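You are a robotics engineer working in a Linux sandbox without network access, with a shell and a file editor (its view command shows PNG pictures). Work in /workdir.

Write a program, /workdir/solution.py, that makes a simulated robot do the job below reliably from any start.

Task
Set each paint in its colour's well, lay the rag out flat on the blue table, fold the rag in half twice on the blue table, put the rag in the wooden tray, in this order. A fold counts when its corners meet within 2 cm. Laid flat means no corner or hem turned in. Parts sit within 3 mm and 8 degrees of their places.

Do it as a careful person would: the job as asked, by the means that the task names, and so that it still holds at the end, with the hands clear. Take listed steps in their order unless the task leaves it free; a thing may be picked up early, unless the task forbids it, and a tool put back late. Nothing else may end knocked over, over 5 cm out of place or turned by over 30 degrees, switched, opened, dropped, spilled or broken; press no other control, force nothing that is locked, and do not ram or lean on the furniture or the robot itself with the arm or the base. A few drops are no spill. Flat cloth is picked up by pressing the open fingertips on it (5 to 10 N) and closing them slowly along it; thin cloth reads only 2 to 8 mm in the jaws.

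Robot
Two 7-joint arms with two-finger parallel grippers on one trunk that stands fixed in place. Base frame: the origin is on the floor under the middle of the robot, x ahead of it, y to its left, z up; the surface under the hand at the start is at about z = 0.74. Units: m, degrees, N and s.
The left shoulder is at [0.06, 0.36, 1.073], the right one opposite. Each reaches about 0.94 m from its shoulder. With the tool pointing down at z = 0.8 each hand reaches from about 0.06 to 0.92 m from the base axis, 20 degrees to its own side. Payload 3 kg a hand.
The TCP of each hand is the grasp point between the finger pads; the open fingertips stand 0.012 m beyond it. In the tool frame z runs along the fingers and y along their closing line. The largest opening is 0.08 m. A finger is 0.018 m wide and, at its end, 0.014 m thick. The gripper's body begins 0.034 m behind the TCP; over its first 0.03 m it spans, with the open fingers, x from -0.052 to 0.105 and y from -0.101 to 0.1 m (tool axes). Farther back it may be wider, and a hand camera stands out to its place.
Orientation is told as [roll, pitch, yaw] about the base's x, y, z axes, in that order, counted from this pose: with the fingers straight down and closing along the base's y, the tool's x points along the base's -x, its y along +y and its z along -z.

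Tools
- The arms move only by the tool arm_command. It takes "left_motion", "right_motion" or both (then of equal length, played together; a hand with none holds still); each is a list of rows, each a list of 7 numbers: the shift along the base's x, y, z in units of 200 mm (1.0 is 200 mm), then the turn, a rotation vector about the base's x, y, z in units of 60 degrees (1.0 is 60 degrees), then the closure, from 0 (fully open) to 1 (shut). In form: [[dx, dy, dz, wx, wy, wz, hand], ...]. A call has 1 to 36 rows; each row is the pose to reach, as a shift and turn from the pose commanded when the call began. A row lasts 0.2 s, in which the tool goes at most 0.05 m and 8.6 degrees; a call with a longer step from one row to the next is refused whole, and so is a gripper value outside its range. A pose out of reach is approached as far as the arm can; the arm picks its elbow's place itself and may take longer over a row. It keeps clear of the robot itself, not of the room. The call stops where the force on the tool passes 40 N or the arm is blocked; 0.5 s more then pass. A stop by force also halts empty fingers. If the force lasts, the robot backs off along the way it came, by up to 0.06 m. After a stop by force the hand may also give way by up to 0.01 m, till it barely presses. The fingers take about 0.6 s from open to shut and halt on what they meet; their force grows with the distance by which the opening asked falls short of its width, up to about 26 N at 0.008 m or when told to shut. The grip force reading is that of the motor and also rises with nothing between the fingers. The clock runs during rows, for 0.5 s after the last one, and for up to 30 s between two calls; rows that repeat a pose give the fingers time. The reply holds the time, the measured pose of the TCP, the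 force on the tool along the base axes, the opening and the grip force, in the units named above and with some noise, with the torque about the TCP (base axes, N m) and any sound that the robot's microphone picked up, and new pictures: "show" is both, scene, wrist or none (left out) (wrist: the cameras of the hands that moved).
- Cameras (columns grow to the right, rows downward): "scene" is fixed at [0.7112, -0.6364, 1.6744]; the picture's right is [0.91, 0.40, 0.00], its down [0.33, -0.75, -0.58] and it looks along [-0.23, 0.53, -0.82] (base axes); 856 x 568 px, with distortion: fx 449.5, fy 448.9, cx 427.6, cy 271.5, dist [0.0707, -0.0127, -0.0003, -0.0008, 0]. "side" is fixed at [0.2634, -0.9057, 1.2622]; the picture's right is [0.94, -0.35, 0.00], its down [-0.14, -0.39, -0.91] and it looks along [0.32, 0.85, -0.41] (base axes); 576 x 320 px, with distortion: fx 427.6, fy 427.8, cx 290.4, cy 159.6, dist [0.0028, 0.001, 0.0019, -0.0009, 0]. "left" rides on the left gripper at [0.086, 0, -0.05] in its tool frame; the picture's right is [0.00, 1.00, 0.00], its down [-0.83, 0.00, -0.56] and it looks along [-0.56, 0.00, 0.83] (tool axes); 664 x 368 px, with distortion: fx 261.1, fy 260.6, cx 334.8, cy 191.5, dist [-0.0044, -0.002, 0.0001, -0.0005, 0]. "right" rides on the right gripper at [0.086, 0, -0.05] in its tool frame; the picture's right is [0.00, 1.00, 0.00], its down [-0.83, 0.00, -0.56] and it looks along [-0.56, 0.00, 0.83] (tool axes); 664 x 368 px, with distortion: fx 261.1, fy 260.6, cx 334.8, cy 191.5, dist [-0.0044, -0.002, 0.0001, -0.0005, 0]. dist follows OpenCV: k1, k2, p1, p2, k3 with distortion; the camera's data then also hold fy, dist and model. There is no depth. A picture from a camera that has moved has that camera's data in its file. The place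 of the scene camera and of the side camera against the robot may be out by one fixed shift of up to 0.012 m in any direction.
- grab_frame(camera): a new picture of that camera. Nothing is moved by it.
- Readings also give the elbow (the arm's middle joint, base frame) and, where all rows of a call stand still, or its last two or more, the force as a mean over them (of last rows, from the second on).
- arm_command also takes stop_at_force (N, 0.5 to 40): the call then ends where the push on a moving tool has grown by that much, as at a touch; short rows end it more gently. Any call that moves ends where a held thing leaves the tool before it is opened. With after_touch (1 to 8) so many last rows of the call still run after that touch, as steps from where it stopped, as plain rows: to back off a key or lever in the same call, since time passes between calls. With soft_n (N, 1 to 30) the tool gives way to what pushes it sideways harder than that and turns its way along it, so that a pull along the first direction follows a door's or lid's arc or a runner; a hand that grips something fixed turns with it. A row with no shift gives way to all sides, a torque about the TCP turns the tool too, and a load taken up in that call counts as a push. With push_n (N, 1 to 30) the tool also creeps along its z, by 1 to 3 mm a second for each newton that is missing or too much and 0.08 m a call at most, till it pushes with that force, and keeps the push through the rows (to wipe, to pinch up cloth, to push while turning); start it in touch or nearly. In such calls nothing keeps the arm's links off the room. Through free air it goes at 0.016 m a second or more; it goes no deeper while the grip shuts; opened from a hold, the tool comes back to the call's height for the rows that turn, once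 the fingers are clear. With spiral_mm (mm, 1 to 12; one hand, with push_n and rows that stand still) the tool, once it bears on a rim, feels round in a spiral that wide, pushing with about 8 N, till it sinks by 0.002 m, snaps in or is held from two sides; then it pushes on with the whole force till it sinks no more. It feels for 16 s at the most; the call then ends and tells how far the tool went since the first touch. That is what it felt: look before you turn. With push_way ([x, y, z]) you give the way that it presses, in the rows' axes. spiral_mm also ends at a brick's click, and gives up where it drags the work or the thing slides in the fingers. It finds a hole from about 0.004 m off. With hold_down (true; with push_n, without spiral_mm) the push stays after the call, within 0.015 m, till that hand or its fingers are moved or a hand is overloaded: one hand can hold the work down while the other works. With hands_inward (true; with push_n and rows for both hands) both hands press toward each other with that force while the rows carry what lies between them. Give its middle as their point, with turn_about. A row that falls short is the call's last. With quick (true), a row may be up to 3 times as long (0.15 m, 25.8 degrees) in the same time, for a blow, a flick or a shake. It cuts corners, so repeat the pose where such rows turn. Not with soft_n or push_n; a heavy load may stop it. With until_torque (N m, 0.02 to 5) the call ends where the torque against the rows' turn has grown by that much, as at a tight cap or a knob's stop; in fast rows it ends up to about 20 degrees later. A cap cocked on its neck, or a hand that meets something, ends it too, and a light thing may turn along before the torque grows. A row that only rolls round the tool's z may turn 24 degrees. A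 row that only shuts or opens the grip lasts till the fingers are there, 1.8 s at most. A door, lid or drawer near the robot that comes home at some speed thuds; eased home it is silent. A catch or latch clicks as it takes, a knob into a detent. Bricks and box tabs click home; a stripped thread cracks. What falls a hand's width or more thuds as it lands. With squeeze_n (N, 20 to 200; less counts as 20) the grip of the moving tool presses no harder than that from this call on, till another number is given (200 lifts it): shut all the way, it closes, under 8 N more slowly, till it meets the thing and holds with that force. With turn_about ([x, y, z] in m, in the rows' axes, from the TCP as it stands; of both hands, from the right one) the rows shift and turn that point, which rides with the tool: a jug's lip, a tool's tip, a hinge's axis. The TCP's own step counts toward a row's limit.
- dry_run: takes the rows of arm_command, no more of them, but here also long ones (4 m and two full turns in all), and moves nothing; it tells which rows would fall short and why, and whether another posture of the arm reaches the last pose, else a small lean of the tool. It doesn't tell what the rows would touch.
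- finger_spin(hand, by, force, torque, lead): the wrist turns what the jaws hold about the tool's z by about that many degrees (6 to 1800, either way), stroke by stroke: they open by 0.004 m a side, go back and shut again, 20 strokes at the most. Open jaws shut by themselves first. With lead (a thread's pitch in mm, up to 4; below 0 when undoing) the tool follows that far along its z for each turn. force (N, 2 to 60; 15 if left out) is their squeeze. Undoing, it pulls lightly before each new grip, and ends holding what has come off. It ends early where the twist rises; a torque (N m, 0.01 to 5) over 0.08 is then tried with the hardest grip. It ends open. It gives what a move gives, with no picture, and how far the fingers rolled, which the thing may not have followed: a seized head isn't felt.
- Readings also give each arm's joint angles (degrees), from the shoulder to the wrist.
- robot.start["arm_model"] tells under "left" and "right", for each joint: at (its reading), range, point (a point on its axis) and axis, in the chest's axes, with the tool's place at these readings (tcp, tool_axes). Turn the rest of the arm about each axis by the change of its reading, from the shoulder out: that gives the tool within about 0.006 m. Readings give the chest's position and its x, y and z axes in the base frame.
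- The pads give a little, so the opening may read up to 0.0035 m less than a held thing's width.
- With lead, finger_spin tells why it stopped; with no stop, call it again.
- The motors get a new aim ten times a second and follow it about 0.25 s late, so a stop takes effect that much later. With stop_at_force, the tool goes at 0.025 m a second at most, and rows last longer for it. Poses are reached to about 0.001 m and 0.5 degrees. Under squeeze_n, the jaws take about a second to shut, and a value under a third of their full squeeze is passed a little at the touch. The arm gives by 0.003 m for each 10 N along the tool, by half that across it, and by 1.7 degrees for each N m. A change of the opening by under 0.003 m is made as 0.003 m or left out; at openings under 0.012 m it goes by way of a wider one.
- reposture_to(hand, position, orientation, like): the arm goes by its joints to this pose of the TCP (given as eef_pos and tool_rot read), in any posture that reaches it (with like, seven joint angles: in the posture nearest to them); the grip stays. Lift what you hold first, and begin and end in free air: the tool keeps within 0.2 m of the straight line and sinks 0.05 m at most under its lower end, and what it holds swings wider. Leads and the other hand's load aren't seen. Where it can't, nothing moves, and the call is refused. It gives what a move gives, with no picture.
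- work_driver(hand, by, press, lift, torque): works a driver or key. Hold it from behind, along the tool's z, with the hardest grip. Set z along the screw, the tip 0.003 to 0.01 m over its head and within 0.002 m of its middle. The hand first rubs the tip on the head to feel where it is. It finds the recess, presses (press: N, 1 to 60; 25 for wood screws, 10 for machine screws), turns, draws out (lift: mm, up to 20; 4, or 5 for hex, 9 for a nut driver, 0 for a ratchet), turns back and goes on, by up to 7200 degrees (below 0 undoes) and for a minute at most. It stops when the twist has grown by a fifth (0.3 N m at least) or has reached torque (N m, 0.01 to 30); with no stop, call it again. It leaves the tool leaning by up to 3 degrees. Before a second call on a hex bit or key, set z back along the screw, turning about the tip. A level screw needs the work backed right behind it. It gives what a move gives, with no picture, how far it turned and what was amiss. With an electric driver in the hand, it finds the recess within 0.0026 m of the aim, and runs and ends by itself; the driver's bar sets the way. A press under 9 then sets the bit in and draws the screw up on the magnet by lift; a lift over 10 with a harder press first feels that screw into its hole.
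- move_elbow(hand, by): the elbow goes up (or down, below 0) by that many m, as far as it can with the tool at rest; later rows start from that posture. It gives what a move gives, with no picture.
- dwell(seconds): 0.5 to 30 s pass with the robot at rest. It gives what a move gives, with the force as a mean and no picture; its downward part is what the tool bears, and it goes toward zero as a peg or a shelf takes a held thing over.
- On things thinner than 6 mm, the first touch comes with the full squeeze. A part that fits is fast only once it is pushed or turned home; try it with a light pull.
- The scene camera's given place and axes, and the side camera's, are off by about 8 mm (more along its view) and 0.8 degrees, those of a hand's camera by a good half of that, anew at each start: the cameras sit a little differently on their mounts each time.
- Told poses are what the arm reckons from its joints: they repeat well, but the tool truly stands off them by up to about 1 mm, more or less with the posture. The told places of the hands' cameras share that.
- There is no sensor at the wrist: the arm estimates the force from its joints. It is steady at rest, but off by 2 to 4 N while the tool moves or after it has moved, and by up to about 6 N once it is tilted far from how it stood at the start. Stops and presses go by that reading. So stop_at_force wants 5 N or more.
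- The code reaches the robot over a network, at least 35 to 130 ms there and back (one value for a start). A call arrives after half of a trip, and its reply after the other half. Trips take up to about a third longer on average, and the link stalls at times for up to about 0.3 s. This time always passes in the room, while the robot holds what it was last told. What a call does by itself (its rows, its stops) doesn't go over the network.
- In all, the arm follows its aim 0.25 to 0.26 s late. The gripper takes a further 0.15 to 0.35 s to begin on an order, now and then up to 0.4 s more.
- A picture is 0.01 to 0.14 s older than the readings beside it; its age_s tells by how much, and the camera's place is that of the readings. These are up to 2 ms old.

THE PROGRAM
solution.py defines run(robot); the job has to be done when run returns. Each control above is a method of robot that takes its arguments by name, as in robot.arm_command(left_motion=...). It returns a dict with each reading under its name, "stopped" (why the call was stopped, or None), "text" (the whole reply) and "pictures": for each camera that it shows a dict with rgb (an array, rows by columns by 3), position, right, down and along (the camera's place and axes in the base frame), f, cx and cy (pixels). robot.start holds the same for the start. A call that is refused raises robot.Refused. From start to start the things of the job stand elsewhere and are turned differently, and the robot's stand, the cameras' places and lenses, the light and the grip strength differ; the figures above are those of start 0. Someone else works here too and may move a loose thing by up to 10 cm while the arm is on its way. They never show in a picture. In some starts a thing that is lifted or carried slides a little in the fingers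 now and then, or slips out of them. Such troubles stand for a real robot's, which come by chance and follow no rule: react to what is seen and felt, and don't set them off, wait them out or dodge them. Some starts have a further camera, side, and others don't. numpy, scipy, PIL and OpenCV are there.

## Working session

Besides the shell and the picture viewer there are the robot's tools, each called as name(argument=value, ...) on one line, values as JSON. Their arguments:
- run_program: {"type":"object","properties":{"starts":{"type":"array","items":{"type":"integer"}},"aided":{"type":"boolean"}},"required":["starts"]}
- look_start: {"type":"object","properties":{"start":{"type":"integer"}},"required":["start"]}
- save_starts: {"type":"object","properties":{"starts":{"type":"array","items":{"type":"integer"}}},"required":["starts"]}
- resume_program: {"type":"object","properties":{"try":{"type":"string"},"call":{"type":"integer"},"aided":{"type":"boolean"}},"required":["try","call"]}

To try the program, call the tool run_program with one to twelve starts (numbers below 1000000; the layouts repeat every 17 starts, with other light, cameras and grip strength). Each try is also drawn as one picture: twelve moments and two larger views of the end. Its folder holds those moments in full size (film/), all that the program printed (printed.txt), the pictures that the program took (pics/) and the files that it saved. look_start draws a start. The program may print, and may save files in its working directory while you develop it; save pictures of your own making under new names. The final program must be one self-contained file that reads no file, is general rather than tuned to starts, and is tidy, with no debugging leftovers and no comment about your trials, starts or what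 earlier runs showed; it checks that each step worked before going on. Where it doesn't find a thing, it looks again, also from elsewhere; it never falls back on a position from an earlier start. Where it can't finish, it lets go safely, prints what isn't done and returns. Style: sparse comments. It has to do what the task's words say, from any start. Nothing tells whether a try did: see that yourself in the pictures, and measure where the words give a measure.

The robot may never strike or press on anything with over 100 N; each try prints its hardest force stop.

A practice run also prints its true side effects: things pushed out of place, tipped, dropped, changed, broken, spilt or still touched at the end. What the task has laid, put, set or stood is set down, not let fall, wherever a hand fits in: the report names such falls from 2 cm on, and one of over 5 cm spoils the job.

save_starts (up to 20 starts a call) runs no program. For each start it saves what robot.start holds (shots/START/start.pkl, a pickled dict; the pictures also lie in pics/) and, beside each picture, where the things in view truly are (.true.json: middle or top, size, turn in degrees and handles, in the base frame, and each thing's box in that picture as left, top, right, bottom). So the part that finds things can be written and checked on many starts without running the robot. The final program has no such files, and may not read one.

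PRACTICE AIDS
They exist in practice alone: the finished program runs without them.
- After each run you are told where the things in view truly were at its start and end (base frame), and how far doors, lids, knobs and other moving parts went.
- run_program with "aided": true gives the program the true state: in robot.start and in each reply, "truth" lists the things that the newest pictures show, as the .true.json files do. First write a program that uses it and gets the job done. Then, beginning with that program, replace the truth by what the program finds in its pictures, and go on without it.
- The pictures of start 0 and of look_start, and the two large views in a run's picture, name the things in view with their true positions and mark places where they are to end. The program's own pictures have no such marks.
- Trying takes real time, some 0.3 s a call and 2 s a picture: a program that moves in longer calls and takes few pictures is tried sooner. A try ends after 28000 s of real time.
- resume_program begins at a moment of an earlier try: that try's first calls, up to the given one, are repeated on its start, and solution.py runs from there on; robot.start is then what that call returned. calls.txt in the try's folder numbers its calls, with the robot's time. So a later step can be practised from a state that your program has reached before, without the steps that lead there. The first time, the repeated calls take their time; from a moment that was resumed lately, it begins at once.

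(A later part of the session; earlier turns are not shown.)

```bash
cd /workdir && cat src/table.py src/cloth.py
```

```text
RAG_SIZE = 0.32
RAG_Z = 0.742
TRAY_SIZE = 0.24
RIM_Z = 0.77
CELL = 0.001


def disc(size):
    return cv2.getStructuringElement(cv2.MORPH_ELLIPSE, (size, size))


def opened(mask, size):
    return cv2.morphologyEx(mask.astype(np.uint8), cv2.MORPH_OPEN, disc(size)) > 0


def grown(mask, size):
    return cv2.dilate(mask.astype(np.uint8), disc(size)) > 0


def main_part(mask, marks=None):
    """The connected part of a mask that holds the most marks."""
    labels = cv2.connectedComponents(mask.astype(np.uint8), connectivity=4)[1]
    votes = np.bincount(labels[mask if marks is None else mask & marks], minlength=1)
    return mask & (labels == votes.argmax()) & (votes.max() > 150)


def large_parts(mask, area):
    _, labels, stats, _ = cv2.connectedComponentsWithStats(mask.astype(np.uint8))
    return mask & (stats[:, cv2.CC_STAT_AREA] * CELL ** 2 > area)[labels]


def extreme(points, toward):
    """The tip of a corner; blur has taken a little off it."""
    reach = points @ way(toward)
    return points[reach > reach.max() - 0.0007].mean(0) + 0.001 * way(toward)


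class Outline:
    """The border of a region on the table."""

    def __init__(self, points):
        self.points = points
        moments = cv2.moments(points.astype(np.float32) * 1000)
        self.area = moments['m00'] * 1e-6
        self.middle = np.array([moments['m10'], moments['m01']]) / moments['m00'] / 1000

    def corner(self, toward):
        return extreme(self.points, toward)

    def corners(self, angle=0.0):
        """Near left, near right, far right and far left, looking along a bearing."""
        return np.array([self.corner(angle + turn) for turn in (135, -135, -45, 45)])

    def heading(self, near):
        """The bearing of the sides, the one nearest to a given one."""
        return near + wrap(cv2.minAreaRect(self.points.astype(np.float32))[2] - near, 90)

    def size(self, angle):
        return np.ptp(self.points @ frame(angle).T, axis=0)


class Plan:
    """A picture as seen from above, with its colours taken against the blue of the table."""

    def __init__(self, view, z):
        hue, saturation, _ = hue_saturation(view.rgb)
        bluish = view.rgb[(np.abs(hue - 212) < 22) & (saturation > 0.08) & (view.clear > 0)]
        self.grid = make_grid(view.ground(view.centre, z), (0.4, 0.55), CELL)
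        rgb, inside = view.plan(self.grid, z, view.rgb.astype(np.float32))
        self.seen = inside & (view.plan(self.grid, z, view.clear * 255)[0] > 250)
        red, green, self.blue = np.moveaxis(rgb / (np.median(bluish, 0) if len(bluish) else 255), -1, 0)
        coolness, greenness = self.blue / (red + 1e-3), green / (red + 1e-3)
        warm = (coolness < 0.8) | (rgb[..., 0] > 248)
        self.table = large_parts(opened(self.seen & ~warm & (coolness > 0.88) & (self.blue > 0.3), 5), 0.008)
        top = np.zeros(self.seen.shape, np.uint8)
        if self.table.any():
            cv2.fillConvexPoly(top, cv2.convexHull(cv2.findNonZero(self.table.astype(np.uint8))), 1)
        things = self.seen & warm & (top > 0) & (red > 0.5)
        self.wood = opened(things & (coolness < 0.52) & (greenness > 0.56), 9)
        self.stripes = things & (greenness > 1.45 * coolness) & (greenness < 0.5) & (red > 0.8)
        self.pale = things & (red > 0.75)

    def outline(self, mask):
        """None unless the region is wholly in view."""
        if not mask.any() or (grown(mask, 7) & ~self.seen).any():
            return None
        border = max(cv2.findContours(mask.astype(np.uint8), cv2.RETR_EXTERNAL, cv2.CHAIN_APPROX_NONE)[0], key=len)
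        return Outline(self.grid[border[:, 0, 1], border[:, 0, 0]])

    def rag(self, others=()):
        """Where the striped cloth lies, apart from wood and from the outlines of other things."""
        cloth = (self.pale & ~grown(self.wood, 3)).astype(np.uint8)
        for points in others:
            cv2.fillConvexPoly(cloth, np.round((points - self.grid[0, 0]) / CELL).astype(np.int32)[:, ::-1].copy(), 0)
        return (cloth > 0) & grown(main_part(large_parts(opened(cloth, 9), 0.004), self.stripes), 7)

    def tray(self):
        """The tray's middle and the bearing of a side."""
        points = self.grid[main_part(grown(self.wood, 15)) & self.wood]
        if len(points) < 4000:
            return None
        middle, size, angle = cv2.minAreaRect(points.astype(np.float32))
        return (np.array(middle), angle) if np.abs(np.array(size) - TRAY_SIZE).max() < 0.016 else None

    def table_limit(self, axis):
        """The least x or y of the table top, if that edge is in view."""
        table, seen, blue = (np.moveaxis(a, axis, 0) for a in (self.table, self.seen, self.blue))
        lines = np.flatnonzero(table.any(0))
        first = table[:, lines].argmax(0)
        good = (first > 12) & (first < len(table) - 12) & seen[first - 12, lines]
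        if good.sum() < 100:
            return None
        row = int(np.percentile(first[good], 30))
        lines = lines[good & (np.abs(first - row) < 6)]
        rise = np.maximum(np.diff(np.median(blue[row - 8:row + 9, lines], 1)), 0) ** 2
        return self.grid[0, 0, axis] + CELL * (row - 7.5 + (rise @ np.arange(16) / rise.sum() if rise.any() else 7.5))


RIM_GRIP = (0.116, 0.766)
TRAY_SPOTS = np.array([[0.58, -0.1], [0.58, -0.4], [0.75, -0.2], [0.45, -0.2], [0.58, 0.1]])
RAG_SPOTS = np.array([[0.58, 0.1], [0.72, 0.15], [0.45, 0.1], [0.58, -0.15], [0.58, 0.35]])
HEM_OVERHANG = 0.023
CORNER_OVERHANG = 0.031
SCOOP_POSTURE = [45, 0, 0, 160, -125, 36, 70]
# Swing of the fingers below the cloth and when shut, and the lower finger's depth below the table top.
SCOOPS = ((42, 45, 0.032), (34, 45, 0.030), (27, 42, 0.028), (24, 38, 0.026), (20, 32, 0.018), (18, 30, 0.017),
          (17, 28, 0.015))


def inward(hand, angle=0.0, pitch=0.0, swing=0.0):
    """Axes that close along a bearing, with the camera away from the other hand."""
    return tipped(facing(angle - 90 * SIDE[hand], pitch), angle, swing)


def by_tip(tip, axes, opening=None):
    return tip - FINGERTIP * axes[:, 2], axes, opening


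def upright_reach(hand, spot):
    return stretch(hand, at(spot, 0.75), inward(hand)) < FULL_STRETCH - 0.004


class Tray:
    """The wooden tray, slid by its rim with the right hand; angle is the bearing of that rim."""

    def __init__(self, rig):
        self.rig = rig
        self.middle = TRAY_SPOTS[0]
        self.angle = -90.0
        self.find()
        self.home = self.middle, self.angle

    def find(self):
        self.rig.stand_aside('left')
        for spot in [self.middle, *TRAY_SPOTS]:
            for _ in range(2):
                view = self.rig.look('right', spot, 0.4, 0)
                found = Plan(view, RIM_Z).tray()
                if not found:
                    break
                self.middle = found[0]
                self.angle += wrap(found[1] - self.angle, 90)
                if np.linalg.norm(self.middle - spot) < 0.08:
                    return view
                spot = self.middle
        raise Trouble("the wooden tray wasn't found")

    def hand_pose(self, middle, angle, rise=0.0):
        return at(middle + RIM_GRIP[0] * way(angle), RIM_GRIP[1] + rise), facing(angle + 90), None

    def slide(self, goal, angle):
        rig = self.rig
        for _ in range(5):
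            self.find()
            if np.linalg.norm(self.middle - goal) < 0.02 and abs(self.angle - angle) < 8:
                return
            rig.travel('right', *self.hand_pose(self.middle, self.angle, 0.034)[:2], 0.04)
            if rig.move(right=self.hand_pose(self.middle, self.angle), stop_at_force=8):
                rig.grip(['right'], 0, rest=2, squeeze_n=60)
                if rig.gap('right') > 0.001:
                    rig.move(right=self.hand_pose(goal, angle, 0.001), step=0.025, rest=1)
                    self.middle, self.angle = goal, angle
            rig.grip(['right'], 0.035, rest=1)
            rig.shift(['right'], [0, 0, 0.08])
        raise Trouble("the wooden tray couldn't be slid")


class Folder:
    """Lays the rag flat, folds it twice and puts it in the tray.

    Hems are slid over the table's near edge, where the fingers can take all layers by their faces.
    """

    def __init__(self, rig, palette):
        self.rig = rig
        self.palette = palette
        self.tray = Tray(rig)
        end = self.table_limit('right', 1, [(self.tray.middle[0], y) for y in (-0.42, -0.65, -0.2)], 0.4)
        rig.stand_aside('right')
        self.lane = max(min(np.clip(0, end + 0.48, end + 0.58), palette.border()[:, 1].min() - 0.2), end + 0.46)
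        self.edge = self.table_limit('left', 0, [(x, self.lane) for x in (0.42, 0.28, 0.6)], 0.4)
        self.edge = self.table_limit('left', 0, [(self.edge + d, self.lane) for d in (0, 0.04)], 0.2)
        self.parking = np.array([max(self.edge + 0.21, 0.5), end + 0.14])
        self.rag = None

    def table_limit(self, hand, axis, spots, height):
        for spot in spots:
            limit = Plan(self.rig.look(hand, np.array(spot), height, 0), TABLE_Z).table_limit(axis)
            if limit is not None and abs(limit - spot[axis]) < 0.7 * height:
                return limit
        raise Trouble("the table's edge wasn't found")

    def look(self, spot=None, height=0.46):
        """The outline of the part of the rag that lies on the table."""
        self.rig.stand_aside('right')
        for spot in [self.rag.middle if spot is None else spot, *RAG_SPOTS]:
            for _ in range(3):
                plan = Plan(self.rig.look('left', spot, height, 0), RAG_Z)
                mask = plan.rag([self.palette.border()])
                if not mask.any():
                    break
                self.rag = plan.outline(mask)
                if self.rag:
                    return self.rag
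                spot, height = plan.grid[mask].mean(0) + [0.02, 0], min(height + 0.06, 0.56)
        raise Trouble("the rag wasn't found")

    def touch(self, hand, point, axes):
        """Lowers the fingertips until they feel the table."""
        for _ in range(3):
            self.rig.move(**{hand: (point - [0, 0, 0.008], axes, None)}, stop_at_force=6)
            if self.rig.place(hand)[2] < point[2] + 0.009:
                return
        raise Trouble('the fingertips met something above the table')

    def stand(self, left, right, opening, push, angle=0.0):
        """Sets the fingertips of both hands on the cloth."""
        rig, poses = self.rig, {}
        for hand, spot in zip(HANDS, (left, right)):
            out = 0.006 * unit(spot - SHOULDER[hand][:2])
            poses[hand] = by_tip(at(spot, 0.741), within_reach(hand, at(spot + out, 0.745), inward(hand, angle)))[:2]
            if rig.place(hand)[2] < 0.84:
                rig.move(**{hand: (at(rig.place(hand), 0.86), None, None)})
        rig.move(**{h: (at(p[:2] + 0.03 * SIDE[h] * way(angle + 90), 0.86), a, opening) for h, (p, a) in poses.items()})
        for hand in HANDS:
            rig.raise_elbow(hand)
        rig.move(**{h: [(at(p, z), a, opening) for z in (0.81, 0.775)] for h, (p, a) in poses.items()}, rest=1)
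        for hand in HANDS:
            self.touch(hand, *poses[hand])
        rig.shift(HANDS, [1e-5, 0, 0], rest=1, push_n=push)

    def drag(self, starts, ends):
        """Slides two spots of the cloth along the table under shut fingertips."""
        rig = self.rig
        self.stand(*starts, 0.0, 4)
        goals = {h: (rig.place(h) + at(b - a, 0), None, None) for h, a, b in zip(HANDS, starts, ends)}
        rig.move(**goals, step=0.015, count=4, rest=2, push_n=4)
        rig.shift(HANDS, [0, 0, 0.06], step=0.02)

    def push(self, start, end, axes, opening, turn=0.0, hand='right'):
        """Slides and turns the cloth under the fingertips of one hand."""
        rig = self.rig
        rig.stand_aside(HANDS[hand == 'left'])
        point = by_tip(at(start, 0.741), axes)[0]
        rig.travel(hand, at(point, 0.785), axes, opening)
        self.touch(hand, point, axes)
        turned = Rotation.from_euler('z', turn, degrees=True).as_matrix() @ axes
        goal = rig.place(hand) + at(end - start, -0.0005)
        rig.move(**{hand: (goal, turned, None)}, step=0.012, rest=1, push_n=4, push_way=[0, 0, -1])
        rig.shift([hand], [0, 0, 0.06], step=0.02)

    def pull(self, start, end):
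        """Draws one spot of the cloth along with the nearer hand."""
        def farther(hand):
            return max((p - SHOULDER[hand][:2] for p in (start, end)), key=np.linalg.norm)
        hand = min(HANDS, key=lambda h: np.linalg.norm(farther(h)))
        out = farther(hand)
        spot = SHOULDER[hand][:2] + out + 0.012 * unit(out)
        self.push(start, end, within_reach(hand, at(spot, 0.745), facing(bearing(out) - 60 * SIDE[hand])), 0.0, 0, hand)

    def draw_near(self):
        """Brings the rag onto the table and its far corners within reach of the upright hands."""
        for _ in range(6):
            rag = self.look(self.rag.middle if self.rag else RAG_SPOTS[0])
            if rag.points[:, 0].min() < self.edge + 0.004:
                self.pull(rag.middle, rag.middle + [0.06, 0])
                continue
            for hand, toward, inset in (('right', -110, (-0.03, 0.02)), ('left', 180, (-0.07, -0.025))):
                corner = rag.corner(45 * SIDE[hand])
                grip = corner - [0.018, 0.012 * SIDE[hand]]
                far = next((d for d in np.arange(0, 0.25, 0.005) if upright_reach(hand, grip + d * way(toward))), 0.25)
                if far:
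                    self.pull(corner + inset, corner + inset + (far + 0.015) * way(toward))
                    break
            else:
                return
        raise Trouble("the rag couldn't be brought within reach")

    def holds(self, hands):
        return all(self.rig.gap(hand) > 0.001 for hand in hands)

    def let_go(self):
        """Opens the hands and lifts them clear."""
        self.rig.grip(HANDS, 0.044, count=2, rest=1)
        self.rig.shift(HANDS, [0, 0, 0.07], step=0.02)

    def carry_hem(self, stations, **options):
        """Moves both hands through (middle, bearing, width, height)."""
        return self.rig.move(**{h: [(at(middle + SIDE[h] * width / 2 * way(angle + 90), z), inward(h, angle), None)
                                    for middle, angle, width, z in stations] for h in HANDS}, **options)

    def shake_out(self):
        """Hangs the rag up by its far corners and lays it down from the near hem on."""
        rig = self.rig
        left, right = self.rag.corner(45), self.rag.corner(-45)
        angle = bearing(left - right) - 90
        left, right = left + [-0.018, -0.012] @ frame(angle), right + [-0.018, 0.012] @ frame(angle)
        self.stand(left, right, 0.044, 7, angle)
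        rig.shift(HANDS, [1e-5, 0, 0], 0.013, count=6, push_n=7)
        rig.grip(HANDS, 0, rest=2, push_n=7, squeeze_n=26)
        if self.holds(HANDS):
            hem, width = np.array([np.clip(self.edge + 0.08, 0.4, 0.535), self.lane]), RAG_SIZE - 0.026
            start = np.r_[(left + right) / 2, angle, np.linalg.norm(left - right)]
            stations = []
            for share, back, z in ((0, 0.005, 0.79), (0.1, 0.05, 0.92), (0.4, 0.06, 1.052), (1, 0, 1.072)):
                now = start + share * (np.r_[hem - [0.03, 0], 0, width] - start)
                stations.append((now[:2] - back * way(now[2]), now[2], now[3], z))
            self.carry_hem(stations, step=0.03, rest=3)
            self.carry_hem([(hem + [x, 0], 0, width, z) for x, z in (
                (-0.02, 1.052), (0.06, 0.952), (0.2, 0.83), (0.26, 0.78), (0.295, 0.759))], step=0.025, rest=1)
            self.rag.middle = hem + [RAG_SIZE / 2, 0]
        self.let_go()

    def drag_hem(self, x, inset):
        """Draws the near hem straight and square to a line."""
        near = self.rag.corners()[:2]
        half = min(np.linalg.norm(near[0] - near[1]) + 0.008, RAG_SIZE - 0.001) / 2
        insets = np.array([[inset, -0.018], [inset, 0.018]])
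        y = self.rag.corners()[:, 1].mean()
        self.drag(near + insets, [[x, y + half], [x, y - half]] + insets)
        self.rag.middle = np.array([x + RAG_SIZE / 2, y])

    def smooth(self, corners, diagonal):
        """Draws two opposite corners apart."""
        ends = self.rag.corners()[corners]
        apart = np.outer([1, -1], unit(ends[0] - ends[1]))
        gain = np.clip(diagonal - np.linalg.norm(ends[0] - ends[1]), 0.004, 0.04)
        self.drag(ends - 0.02 * apart, ends + (gain / 2 - 0.02) * apart)

    def lies_flat(self, slack):
        """Whether the outline is a full square, with no corner or hem missing."""
        corners = self.rag.corners()
        sides = np.roll(corners, -1, 0) - corners
        lengths = np.linalg.norm(sides, axis=1)
        inside = [(self.rag.points - c) @ way(bearing(side) + 90) for c, side in zip(corners, sides)]
        return (np.abs(lengths - RAG_SIZE).max() < slack and np.min(inside, 0).max() < slack
                and self.rag.area > RAG_SIZE * (RAG_SIZE - slack))

    def lay_flat(self):
        for _ in range(3):
            self.draw_near()
            self.shake_out()
            self.look()
            for _ in range(2):
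                if not self.lies_flat(0.04):
                    break
                self.drag_hem(max(self.rag.corners()[:2, 0].mean() - 0.05, self.edge + 0.018), 0.03)
                for corners, diagonal in (([3, 1], 0.456), ([0, 2], 0.448)):
                    self.look()
                    self.smooth(corners, diagonal)
                self.look()
                if self.lies_flat(0.014):
                    return
        raise Trouble("the rag doesn't lie flat")

    def in_reach(self, poses):
        motion = {h + '_motion': self.rig.motion(h, [p[h] for p in poses]) for h in poses[0]}
        return 'short' not in self.rig.robot.dry_run(**motion)['text']

    def follow(self, poses, **options):
        return self.rig.move(**{h: [p[h] for p in poses] for h in poses[0]}, **options)

    def scoop(self, ys, overhang, pitch=0.0):
        """Takes the overhanging cloth by its faces, each hand at its y; returns the swing of the fingers."""
        rig = self.rig

        def pose(x, z, opening, swing, apart=0.0):
            across = opening / 2 * np.array([np.cos(np.radians(swing)), 0, np.sin(np.radians(swing))])
            return {h: by_tip([self.edge + x, y + SIDE[h] * apart, TABLE_Z + z] + across, inward(h, 0, pitch, swing), opening)
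                    for h, y in ys.items()}
        ready = pose(max(0.04, 0.385 - self.edge), 0.14, 0.066, 45, 0.05)
        self.follow([{h: (point, inward(h, 0, pitch), opening) for h, (point, _, opening) in ready.items()}])
        for hand, (point, axes, _) in ready.items():
            rig.reposture(hand, point, axes, SCOOP_POSTURE)
        for low, shut, depth in SCOOPS:
            under = min(-0.009, (depth - 0.008) * np.tan(np.radians(low)) - overhang - 0.001)
            path = [pose(-overhang - 0.012, 0.04, 0.078, low), pose(-overhang - 0.012, -depth, 0.078, low),
                    pose(under, -depth, 0.078, low), pose(under + 0.001, -0.005, 0.055, 0.7 * low + 0.3 * shut),
                    pose(0.6 * under, 0.006, 0.035, 0.3 * low + 0.7 * shut),
                    pose(0.001, 0.009 + 0.0004 * (45 - shut), 0.02, shut)]
            if self.in_reach(path):
                break
        else:
            raise Trouble("the hands can't get under the table's edge")
        if self.follow(path[:1]) and self.follow(path[1:3], step=0.018, rest=1) and self.follow(path[3:], count=2, rest=1):
            rig.grip(ys, 0, rest=1, squeeze_n=26)
            if self.holds(ys):
                return shut
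            self.follow(path[:2:-1], count=2)
        self.follow([path[1], path[0], ready], step=0.02)
        return None

    def turn_over(self, targets, pitch, swing):
        """Lays the held hem down so that each hand's grip comes to its target on the far hem."""
        rig, corner = self.rig, self.rag.corner(45)
        back = np.clip(corner[0] - max(0.69, self.edge + 0.205), 0, 0.12)

        def poses(spots, stations):
            return [{h: by_tip(at(spots[h] + [x, 0], TABLE_Z + z), inward(h, 0, pitch, lean)) for h in HANDS}
                    for x, z, lean in stations]
        at_edge = {h: np.array([self.edge, rig.place(h)[1] + FINGERTIP * rig.axes(h)[1, 2]]) for h in HANDS}
        self.follow(poses(at_edge, ((0.01 - 0.4 * back, 0.05, 40), (0.06 - back, 0.105, 22))), step=0.02, rest=1)
        shift = np.array([-0.8 * back, 0])
        self.follow(poses({h: targets[h] + shift for h in HANDS}, (
            (-0.2, 0.115, 10), (-0.14, 0.12, 0), (-0.085, 0.088, -18), (-0.058, 0.06, -swing))), step=0.02, rest=1)
        plan = Plan(rig.view('left'), RAG_Z)
        near = plan.grid[opened(plan.pale, 5) & (np.abs(plan.grid - corner - shift).max(-1) < 0.03)]
        if len(near) > 200:
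            shift = (extreme(near, 45) - corner) * [1, 0.5]
        self.follow(poses({h: targets[h] + shift for h in HANDS}, ((-0.035, 0.036, -swing),)), step=0.012, rest=1)
        rig.grip(HANDS, 0.04, count=2, rest=1)
        rig.shift(HANDS, [0.018, 0, 0.005], step=0.01)
        rig.shift(HANDS, [0, 0, 0.07], step=0.02)
        self.rag.middle = np.mean(list(targets.values()), 0) + shift - [RAG_SIZE / 4, 0]

    def first_fold(self):
        length = np.subtract(*self.rag.corners()[[[3, 2], [0, 1]], 0])
        self.drag_hem(self.edge - HEM_OVERHANG, 0.05)
        corners = self.look().corners()
        overhangs = self.edge - (corners[[3, 2], 0] - length)
        insets = {'left': -LEFT_INSET, 'right': 0.013}
        if not self.scoop({h: corners[i, 1] + insets[h] for i, h in enumerate(HANDS)}, overhangs.mean()):
            return False
        self.turn_over({h: corners[3 - i] + [AIM1[0] - overhangs[i] + HEM_OVERHANG, insets[h] + AIM1[1]]
                        for i, h in enumerate(HANDS)}, 0, 30)
        width, length = self.look().size(self.rag.heading(0))
        return width < RAG_SIZE / 2 + 0.012 and abs(length - RAG_SIZE) < 0.022

    def second_fold(self):
        angle = self.rag.heading(90)
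        middle = np.array([max(self.edge + 0.19, 0.5), self.lane])
        self.push(self.rag.middle, middle, facing(angle - 90), OPEN, -angle)
        angle = self.look(middle).heading(0)
        corners = self.rag.corners(angle)
        length = np.linalg.norm(corners[2] - corners[1])
        end = corners[:2].mean(0)
        self.push(end + 0.06 * way(angle), np.array([self.edge - HEM_OVERHANG + 0.06, end[1]]), facing(angle), OPEN, -angle)
        corners = self.look([self.edge + 0.14, end[1]]).corners()
        overhang = self.edge - (corners[2, 0] - length)
        insets = {'left': 0.135, 'right': 0.015}
        if not self.scoop({h: corners[1, 1] + insets[h] for h in HANDS}, overhang, -12):
            return False
        self.turn_over({h: corners[2] + [AIM2[0] - overhang + HEM_OVERHANG, insets[h] + AIM2[1]] for h in HANDS}, -12, 24)
        return self.look(height=0.32).size(self.rag.heading(0)).max() < RAG_SIZE / 2 + 0.018

    def take_square(self):
        """Turns the loose corners to the table's edge and takes them there; returns the swing of the fingers."""
        angle = self.rag.heading(90) + 45
        middle = np.array([max(self.edge + 0.15, 0.45), self.lane - 0.05])
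        self.push(self.rag.middle, middle, facing(angle), 0.07, -angle)
        angle = self.look(middle, 0.32).heading(45) - 45
        corner = self.rag.corner(angle + 180)
        self.push(corner + 0.072 * way(angle), np.array([self.edge - CORNER_OVERHANG + 0.072, middle[1]]), facing(angle), 0.06, -angle)
        self.look([self.edge + 0.08, middle[1]], 0.32)
        at_edge = self.rag.points[self.rag.points[:, 0] < self.edge + 0.004, 1]
        self.rig.stand_aside('left')
        return self.scoop({'right': (at_edge.min() + at_edge.max()) / 2}, CORNER_OVERHANG - 0.004)

    def lay_in_tray(self, swing):
        """Hangs the folded rag from its corner and lays it along the tray's diagonal."""
        rig, length = self.rig, 0.2
        angle, grip = 135 + self.tray.angle, rig.place('right')
        rig.move(right=[(grip + [0.005, 0, 0.05], inward('right', 0, 0, swing), None),
                        (grip + [0.04, 0, 0.75 * length], inward('right', 0, 0, swing / 2), None),
                        (grip + [max(0.08, 0.45 - grip[0]), 0, length + 0.06], inward('right'), None)], step=0.02, rest=1)

        def poses(*stations):
            return [(at(self.tray.middle + x * way(angle), z), inward('right', angle, 0, lean), None) for x, z, lean in stations]
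        rig.move(right=poses((0.11, 1.005, 0)), step=0.025, rest=2)
        rig.raise_elbow('right')
        rig.move(right=poses((0.11, 0.957, 5), (0.04, 0.921, 20), (-0.03, 0.855, 27), (-0.08, 0.792, 27)), step=0.015, rest=1)
        rig.grip(['right'], 0.04, count=2, rest=1)
        rig.shift(['right'], at(-0.018 * way(angle), 0.006), step=0.01)
        rig.shift(['right'], [0, 0, 0.08], step=0.02)

    def in_tray(self):
        plan = Plan(self.tray.find(), 0.748)
        rag = plan.outline(plan.rag())
        return bool(rag and np.abs((rag.points - self.tray.middle) @ frame(self.tray.angle).T).max() < TRAY_SIZE / 2 - 0.003
                    and rag.size(rag.heading(0)).max() < RAG_SIZE / 2 + 0.022)


LEFT_INSET, AIM1, AIM2 = 0.035, (-0.001, 0.003), (0.002, 0.0)
```

```bash
cd /workdir && cat src/see.py src/patch.py src/paints.py
```

```text
class View:
    """A picture with its camera's geometry; error is the camera's shift and turn on its mount."""

    def __init__(self, picture, error=np.zeros(6)):
        self.picture = picture
        self.rgb = np.asarray(picture['rgb'])
        told = np.array([picture['right'], picture['down'], picture['along']], float).T
        told = Rotation.from_matrix(told).as_matrix()
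        self.origin = np.array(picture['position'], float) + told @ error[:3]
        self.axes = told @ Rotation.from_rotvec(error[3:]).as_matrix()
        self.focal = np.array([picture['f'], picture.get('fy', picture['f'])])
        self.centre = np.array([picture['cx'], picture['cy']])
        self.dist = np.array(picture.get('dist', np.zeros(5)), float)
        self.clear = np.ones(self.rgb.shape[:2], np.uint8)

    def distort(self, q):
        k1, k2, p1, p2, k3 = self.dist[:5]
        x, y = q[..., 0], q[..., 1]
        r = np.minimum(x * x + y * y, 4.0)
        return np.stack([x * k + 2 * p1 * x * y + p2 * (r + 2 * x * x),
                         y * k + p1 * (r + 2 * y * y) + 2 * p2 * x * y], -1)

    def pixel(self, points):
        c = (points - self.origin) @ self.axes
        return self.distort(c[..., :2] / np.maximum(c[..., 2:], 1e-4)) * self.focal + self.centre

    def hide(self, points):
        cv2.fillConvexPoly(self.clear, cv2.convexHull(np.round(self.pixel(points)).astype(np.int32)), 0)

    def ray(self, pixels):
        seen = (np.asarray(pixels, float) - self.centre) / self.focal
        q = seen
        for _ in range(6):
            q = q + seen - self.distort(q)
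        return np.concatenate([q, np.ones_like(q[..., :1])], -1) @ self.axes.T

    def ground(self, pixels, z):
        ray = self.ray(pixels)
        return (self.origin + ray * (z - self.origin[2]) / np.minimum(ray[..., 2:], -1e-3))[..., :2]

    def plan(self, grid, z, image=None):
        """The picture as seen from above on a level grid, and where the grid is in view."""
        pixels = self.pixel(np.concatenate([grid, np.full_like(grid[..., :1], z)], -1))
        inside = np.all((pixels >= 0) & (pixels <= np.array(self.rgb.shape[1::-1]) - 1), -1)
        pixels = np.clip(pixels, -10, 5000).astype(np.float32)
        return cv2.remap(self.rgb if image is None else image, pixels, None, cv2.INTER_LINEAR), inside


def make_grid(centre, half, cell, angle=0.0):
    """Points of a square grid; rows run along the angle and columns to its left."""
    a, b = (np.arange(-h, h + cell / 2, cell) for h in np.broadcast_to(half, 2))
    return centre + a[:, None, None] * way(angle) + b[None, :, None] * way(angle + 90)


def hue_saturation(rgb):
    hsv = cv2.cvtColor(np.asarray(rgb, np.float32) / 255, cv2.COLOR_RGB2HSV)
    return hsv[..., 0], hsv[..., 1], hsv[..., 2]


COLOURS = {'red': (357, 14, 0.42), 'yellow': (47, 13, 0.45), 'green': (130, 38, 0.25),
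           'blue': (231, 14, 0.45), 'purple': (274, 25, 0.33)}
PAN_TOP = 0.7585
PATCH = {'pan': (PAN_TOP, 0.0405, 0.0245), 'swatch': (0.7445, 0.0275, 0.0145)}


def rectangle(points, cell):
    """Middle, bearing, length, width and fullness of a region given by its grid points."""
    spread, axes = np.linalg.eigh(np.cov(points.T))
    width, length = np.sqrt(12 * np.maximum(spread, 1e-12))
    return points.mean(0), bearing(axes[:, 1]), length, width, len(points) * cell ** 2 / (length * width)


def measure_patch(view, share, pixel, z):
    cell = 0.0003
    grid = make_grid(view.ground(pixel, z), 0.036, cell)
    plan, inside = view.plan(grid, z, share)
    labels = cv2.connectedComponents(((plan > 0.5) & inside).astype(np.uint8))[1]
    region = labels == labels[len(labels) // 2, len(labels) // 2]
    if not labels[region][0] or region.sum() < 200:
        return None
    return rectangle(grid[region], cell)


def find_patches(view, slack=0.0):
    """The paints and the palette's swatches that are wholly in view: {(kind, colour): (middle, bearing, ...)}."""
    rgb = view.rgb.astype(np.float32)
    chroma = rgb - rgb.mean(-1, keepdims=True)
    hue, saturation, value = hue_saturation(cv2.GaussianBlur(rgb, (0, 0), 0.8))
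    found, misfit = {}, {}
    for colour, (middle, reach, least) in COLOURS.items():
        mask = (np.abs(wrap(hue - middle)) < reach) & (saturation > least) & (value > 0.12)
        count, labels, stats, centres = cv2.connectedComponentsWithStats(mask.astype(np.uint8))
        for i in range(1, count):
            x, y, w, h, area = stats[i]
            if area < 25 or min(x, y, rgb.shape[1] - x - w, rgb.shape[0] - y - h) < 2 or area < 0.35 * w * h:
                continue
            tint = np.median(chroma[labels == i], 0)
            share = chroma @ (tint / (tint @ tint))
            share /= np.maximum(cv2.dilate(cv2.medianBlur(share, 3), np.ones((7, 7), np.uint8)), 0.4)
            share *= cv2.dilate((labels == i).astype(np.uint8), np.ones((5, 5), np.uint8))
            for kind, (z, length, width) in PATCH.items():
                shape = measure_patch(view, share, centres[i], z)
                if shape is None:
                    continue
                off = max(abs(shape[2] - length) - slack * length, abs(shape[3] - width) - slack * width)
                if off < 0.002 and shape[4] > 0.95 and off < misfit.get((kind, colour), 1):
                    found[kind, colour], misfit[kind, colour] = shape, off
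    return found


def calibrate(views):
    """The error of a hand camera's mount that makes its views agree on the patches, and what is left."""
    sights = [{k: v.pixel(at(f[0], PATCH[k[0]][0])) for k, f in find_patches(v, 0.15).items()} for v in views]
    keys = [k for k in itertools.product(PATCH, COLOURS) if sum(k in s for s in sights) > 1]

    def misses(error):
        righted = [View(v.picture, error) for v in views]
        out = []
        for k in keys:
            places = np.array([v.ground(s[k], PATCH[k[0]][0]) for v, s in zip(righted, sights) if k in s])
            out += list((places - places.mean(0)).ravel() / 0.0003)
        return np.r_[out, error / np.repeat([0.008, 0.012], 3)]
    fit = least_squares(misses, np.zeros(6), x_scale=0.005, loss='soft_l1')
    return fit.x, 0.0003 * np.percentile(np.abs(fit.fun), 90) if len(fit.fun) > 30 else np.inf


WELL_OFFSET = 0.0386
PAN_LENGTH = 0.044
PAN_GRIP_Z = 0.7642
PAN_CARRY_Z = 0.787
SEARCH_SPOTS = np.array([[0.57, 0.45], [0.70, 0.60], [0.45, 0.35], [0.70, 0.20], [0.45, 0.70], [0.57, 0.0]])


def easy_yaw(hand, spot, angle):
    """Of the two yaws along a line, the one that leaves the wrist more room."""
    return free_yaw(hand, spot) + wrap(angle - free_yaw(hand, spot), 180)


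class Palette:
    """The row of swatches; the wells lie to the left of its bearing."""

    def __init__(self, view, patches):
        spots = np.array([patches['swatch', c][0] for c in COLOURS])
        self.middle, self.angle = rectangle(spots, 1)[:2]
        white = [view.plan(make_grid(self.middle + side * 0.04 * way(self.angle + 90), (0.1, 0.024), 0.002, self.angle),
                           TABLE_Z)[0].min(-1).mean() for side in (1, -1)]
        self.angle += 180 * (white[1] > white[0])
        self.along = dict(zip(COLOURS, (spots - self.middle) @ way(self.angle)))

    def swatch(self, colour):
        return self.middle + self.along[colour] * way(self.angle)

    def well(self, colour):
        return self.swatch(colour) + WELL_OFFSET * way(self.angle + 90)

    def border(self):
        return self.middle + [(0.116, 0.073), (0.116, -0.019), (-0.116, -0.019), (-0.116, 0.073)] @ frame(self.angle)

    def update(self, patches):
        """Keeps a known place unless most swatches are in view or it has clearly moved."""
        seen = [c for c in COLOURS if ('swatch', c) in patches]
        if not seen:
            return False
        spots = np.array([patches['swatch', c][0] for c in seen])
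        if len(seen) < 4 and min(np.linalg.norm(s - self.swatch(c)) for s, c in zip(spots, seen)) < 0.003:
            return True
        along = np.array([self.along[c] for c in seen])
        if len(seen) > 1:
            self.angle = bearing((along - along.mean()) @ spots)
        else:
            self.angle += wrap(patches['swatch', seen[0]][1] - self.angle, 180)
        self.middle = spots.mean(0) - along.mean() * way(self.angle)
        return True


class Painter:
    """Sets the paints in their wells with the left hand."""

    def __init__(self, rig):
        self.rig = rig
        self.palette = None
        self.pans = {}

    def note(self, view):
        patches = find_patches(view, 0.05)
        self.pans.update({c: patches['pan', c] for c in COLOURS if ('pan', c) in patches})
        if self.palette:
            self.palette.update(patches)
        return patches

    def calibrate(self):
        rig = self.rig
        for spot in SEARCH_SPOTS:
            view = rig.look('left', spot, 0.45, 0, 8)
            patches = find_patches(view, 0.15)
            if len(patches) < 2:
                continue
            middle = np.mean([p[0] for p in patches.values()], 0)
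            views = [view, rig.look('left', middle, 0.28, 60)]
            patches.update(find_patches(views[-1], 0.15))
            groups = [[p[0] for k, p in patches.items() if k[0] == kind] for kind in PATCH]
            if not all(groups):
                continue
            pans, swatches = (np.mean(g, 0) for g in groups)
            views += [rig.look('left', *where) for where in (
                (swatches, 0.17, 0), (pans, 0.13, 0, 34), ((pans + swatches) / 2, 0.26, -90))]
            error, left = calibrate(views)
            log('calib', error, left)
            if left > 0.0012:
                continue
            rig.camera_error['left'] = error
            for view in (View(v.picture, error) for v in views[1:]):
                patches = self.note(view)
                if all(('swatch', c) in patches for c in COLOURS):
                    self.palette = Palette(view, patches)
            if self.palette:
                return
        raise Trouble("the paints and the palette weren't found")

    def search(self, key, spot):
        """Looks for a patch, first round where it was last seen."""
        views = [(spot, 0.28, 0, 10), (self.palette.middle, 0.28, -90), (spot, 0.3, -70)]
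        for where in views + [(s, 0.4, 0) for s in SEARCH_SPOTS]:
            if key in self.note(self.rig.look('left', *where)):
                return
        raise Trouble(f"the {key[1]} {key[0]} wasn't found")

    def find_well(self, colour):
        for _ in range(4):
            spot = self.palette.middle
            patches = self.note(self.rig.look('left', spot, 0.18, easy_yaw('left', spot, self.palette.angle + 90)))
            if sum(kind == 'swatch' for kind, _ in patches) < 3:
                self.search(('swatch', colour), spot)
            elif np.linalg.norm(self.palette.middle - spot) < 0.02:
                return

    def plan(self, colour):
        """Yaws at the paint and at its well, and the least pitch with which the hand gets to both."""
        (spot, angle), well = self.pans[colour][:2], self.palette.well(colour)
        options = []
        for take, put in itertools.product((angle + 90, angle - 90), (self.palette.angle, self.palette.angle + 180)):
            ends = ((spot, take), (well, put))
            margin = min(yaw_margin('left', p, yaw) for p, yaw in ends)
            for pitch in range(-14, 30, 2):
                if all(stretch('left', at(p, PAN_GRIP_Z - 0.004), facing(yaw, pitch)) < FULL_STRETCH for p, yaw in ends):
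                    options.append((20 * abs(pitch) + 0.2 * abs(wrap(take - put)) - min(margin, 90) + 900 * (margin < 8),
                                    take, put, pitch))
        if not options:
            raise Trouble(f'the {colour} paint or its well is out of reach')
        return min(options)[1:]

    def take(self, colour):
        """Returns the yaw and pitch for the well once the paint is in the hand."""
        rig, key = self.rig, ('pan', colour)
        for _ in range(5):
            aim = self.pans[colour][0]
            if key not in self.note(rig.look('left', aim, 0.17, self.plan(colour)[0], opening=0.062)):
                self.search(key, aim)
                continue
            spot, (take, put, pitch) = self.pans[colour][0], self.plan(colour)
            if np.linalg.norm(spot - aim) > 0.03:
                continue
            rig.travel('left', at(spot, 0.79), facing(take, pitch), over=0.79)
            again = find_patches(rig.view('left'), 0.15).get(key)
            log('pan', colour, self.pans[colour], again, take, put, pitch)
            if again and np.linalg.norm(again[0] - spot) < 0.005:
                break
        else:
            return None
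        if rig.move(left=(at(spot, PAN_GRIP_Z + abs(pitch) * 0.00015), facing(take, pitch), None), stop_at_force=8):
            rig.grip(['left'], 0.047)
            rig.grip(['left'], 0.03, rest=2, squeeze_n=26)
            if abs(rig.gap('left') - PAN_LENGTH) < 0.004:
                return put, pitch
        self.let_go()
        return None

    def let_go(self):
        self.rig.grip(['left'], 0.056, rest=1)
        self.rig.move(left=(at(self.rig.place('left'), 0.8), None, None))

    def put(self, colour, yaw, pitch):
        """Carries the paint low, so that it has no way to fall, and presses it home."""
        rig, palette = self.rig, self.palette
        source, source_axes = rig.place('left'), rig.axes('left')
        rig.move(left=(at(source, PAN_CARRY_Z), None, None), step=0.015)
        for _ in range(4):
            aim = palette.well(colour)
            yaw += wrap(palette.angle - yaw, 180)
            axes = facing(yaw, pitch)
            if rig.gap('left') > 0.036:
                rig.move(left=(at(aim, PAN_CARRY_Z), axes, None), step=0.03, rest=1)
            if rig.gap('left') < 0.036:
                self.pans[colour] = ((source[:2] + rig.place('left')[:2]) / 2, yaw + 90)
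                return self.let_go()
            patches = find_patches(rig.view('left'))
            swatches = [np.linalg.norm(p[0] - palette.swatch(c)) for (kind, c), p in patches.items() if kind == 'swatch']
            log('over', np.round(swatches, 4))
            if swatches and min(swatches) < 0.003:
                break
            if not palette.update(patches):
                rig.move(left=(at(source, PAN_CARRY_Z), source_axes, None), step=0.03)
                rig.move(left=(source, None, None), stop_at_force=6)
                return self.let_go()
        rig.move(left=(at(aim, source[2] - 0.001), axes, None), stop_at_force=6)
        log('touch', rig.place('left')[2] - source[2], rig.place('left')[:2] - aim)
        for feel in ({}, {'spiral_mm': 2}):
            if rig.place('left')[2] > source[2] + 0.0025 and rig.gap('left') > 0.036:
                rig.grip(['left'], None, rest=4, push_n=9, push_way=[0, 0, -1], **feel)
            log('seat', rig.place('left')[2] - source[2], rig.place('left')[:2] - aim)
        self.let_go()

    def unset(self):
        """The colours that don't sit down in their wells, as views from several sides tell."""
        palette, sights, seated = self.palette, {c: [] for c in COLOURS}, {}
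        self.find_well('red')
        middle = palette.middle + 0.025 * way(palette.angle + 90)
        for side, forward, turn in ((0.075, 0, 90), (-0.075, 0, 90), (0, 30, 90), (0, 25, 0), (0, -15, 90)):
            yaw = easy_yaw('left', middle, palette.angle + turn)
            view = self.rig.look('left', middle + side * way(yaw + 90), 0.19, yaw, forward)
            for (kind, c), (spot, angle, *_) in self.note(view).items():
                if kind == 'pan' and c not in seated:
                    sights[c].append(np.r_[spot, (view.origin[:2] - spot) / (view.origin[2] - PAN_TOP)])
                    spots, slopes = np.hsplit(np.array(sights[c]) - np.mean(sights[c], 0), 2)
                    if (slopes ** 2).sum() > 0.12:
                        rise = -(spots * slopes).sum() / (slopes ** 2).sum()
                        off = np.mean(sights[c], 0) @ np.r_[np.eye(2), rise * np.eye(2)] - palette.well(c)
                        log('check', c, np.round(off * 1000, 1), round(rise * 1000, 1), round(wrap(angle - palette.angle - 90, 180), 1))
                        seated[c] = (np.linalg.norm(off) < 0.0025 and rise < 0.002
                                     and abs(wrap(angle - palette.angle - 90, 180)) < 5)
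            if len(seated) == len(COLOURS):
                break
        return [c for c in COLOURS if not seated.get(c)]

    def set_all(self):
        self.calibrate()
        todo = list(COLOURS)
        for _ in range(4):
            for colour in todo:
                self.find_well(colour)
                if colour not in self.pans:
                    self.search(('pan', colour), self.palette.middle)
                hold = self.take(colour)
                if hold:
                    self.put(colour, *hold)
            todo = self.unset()
            if not todo:
                return
        raise Trouble('not in their wells: ' + ', '.join(todo))
```

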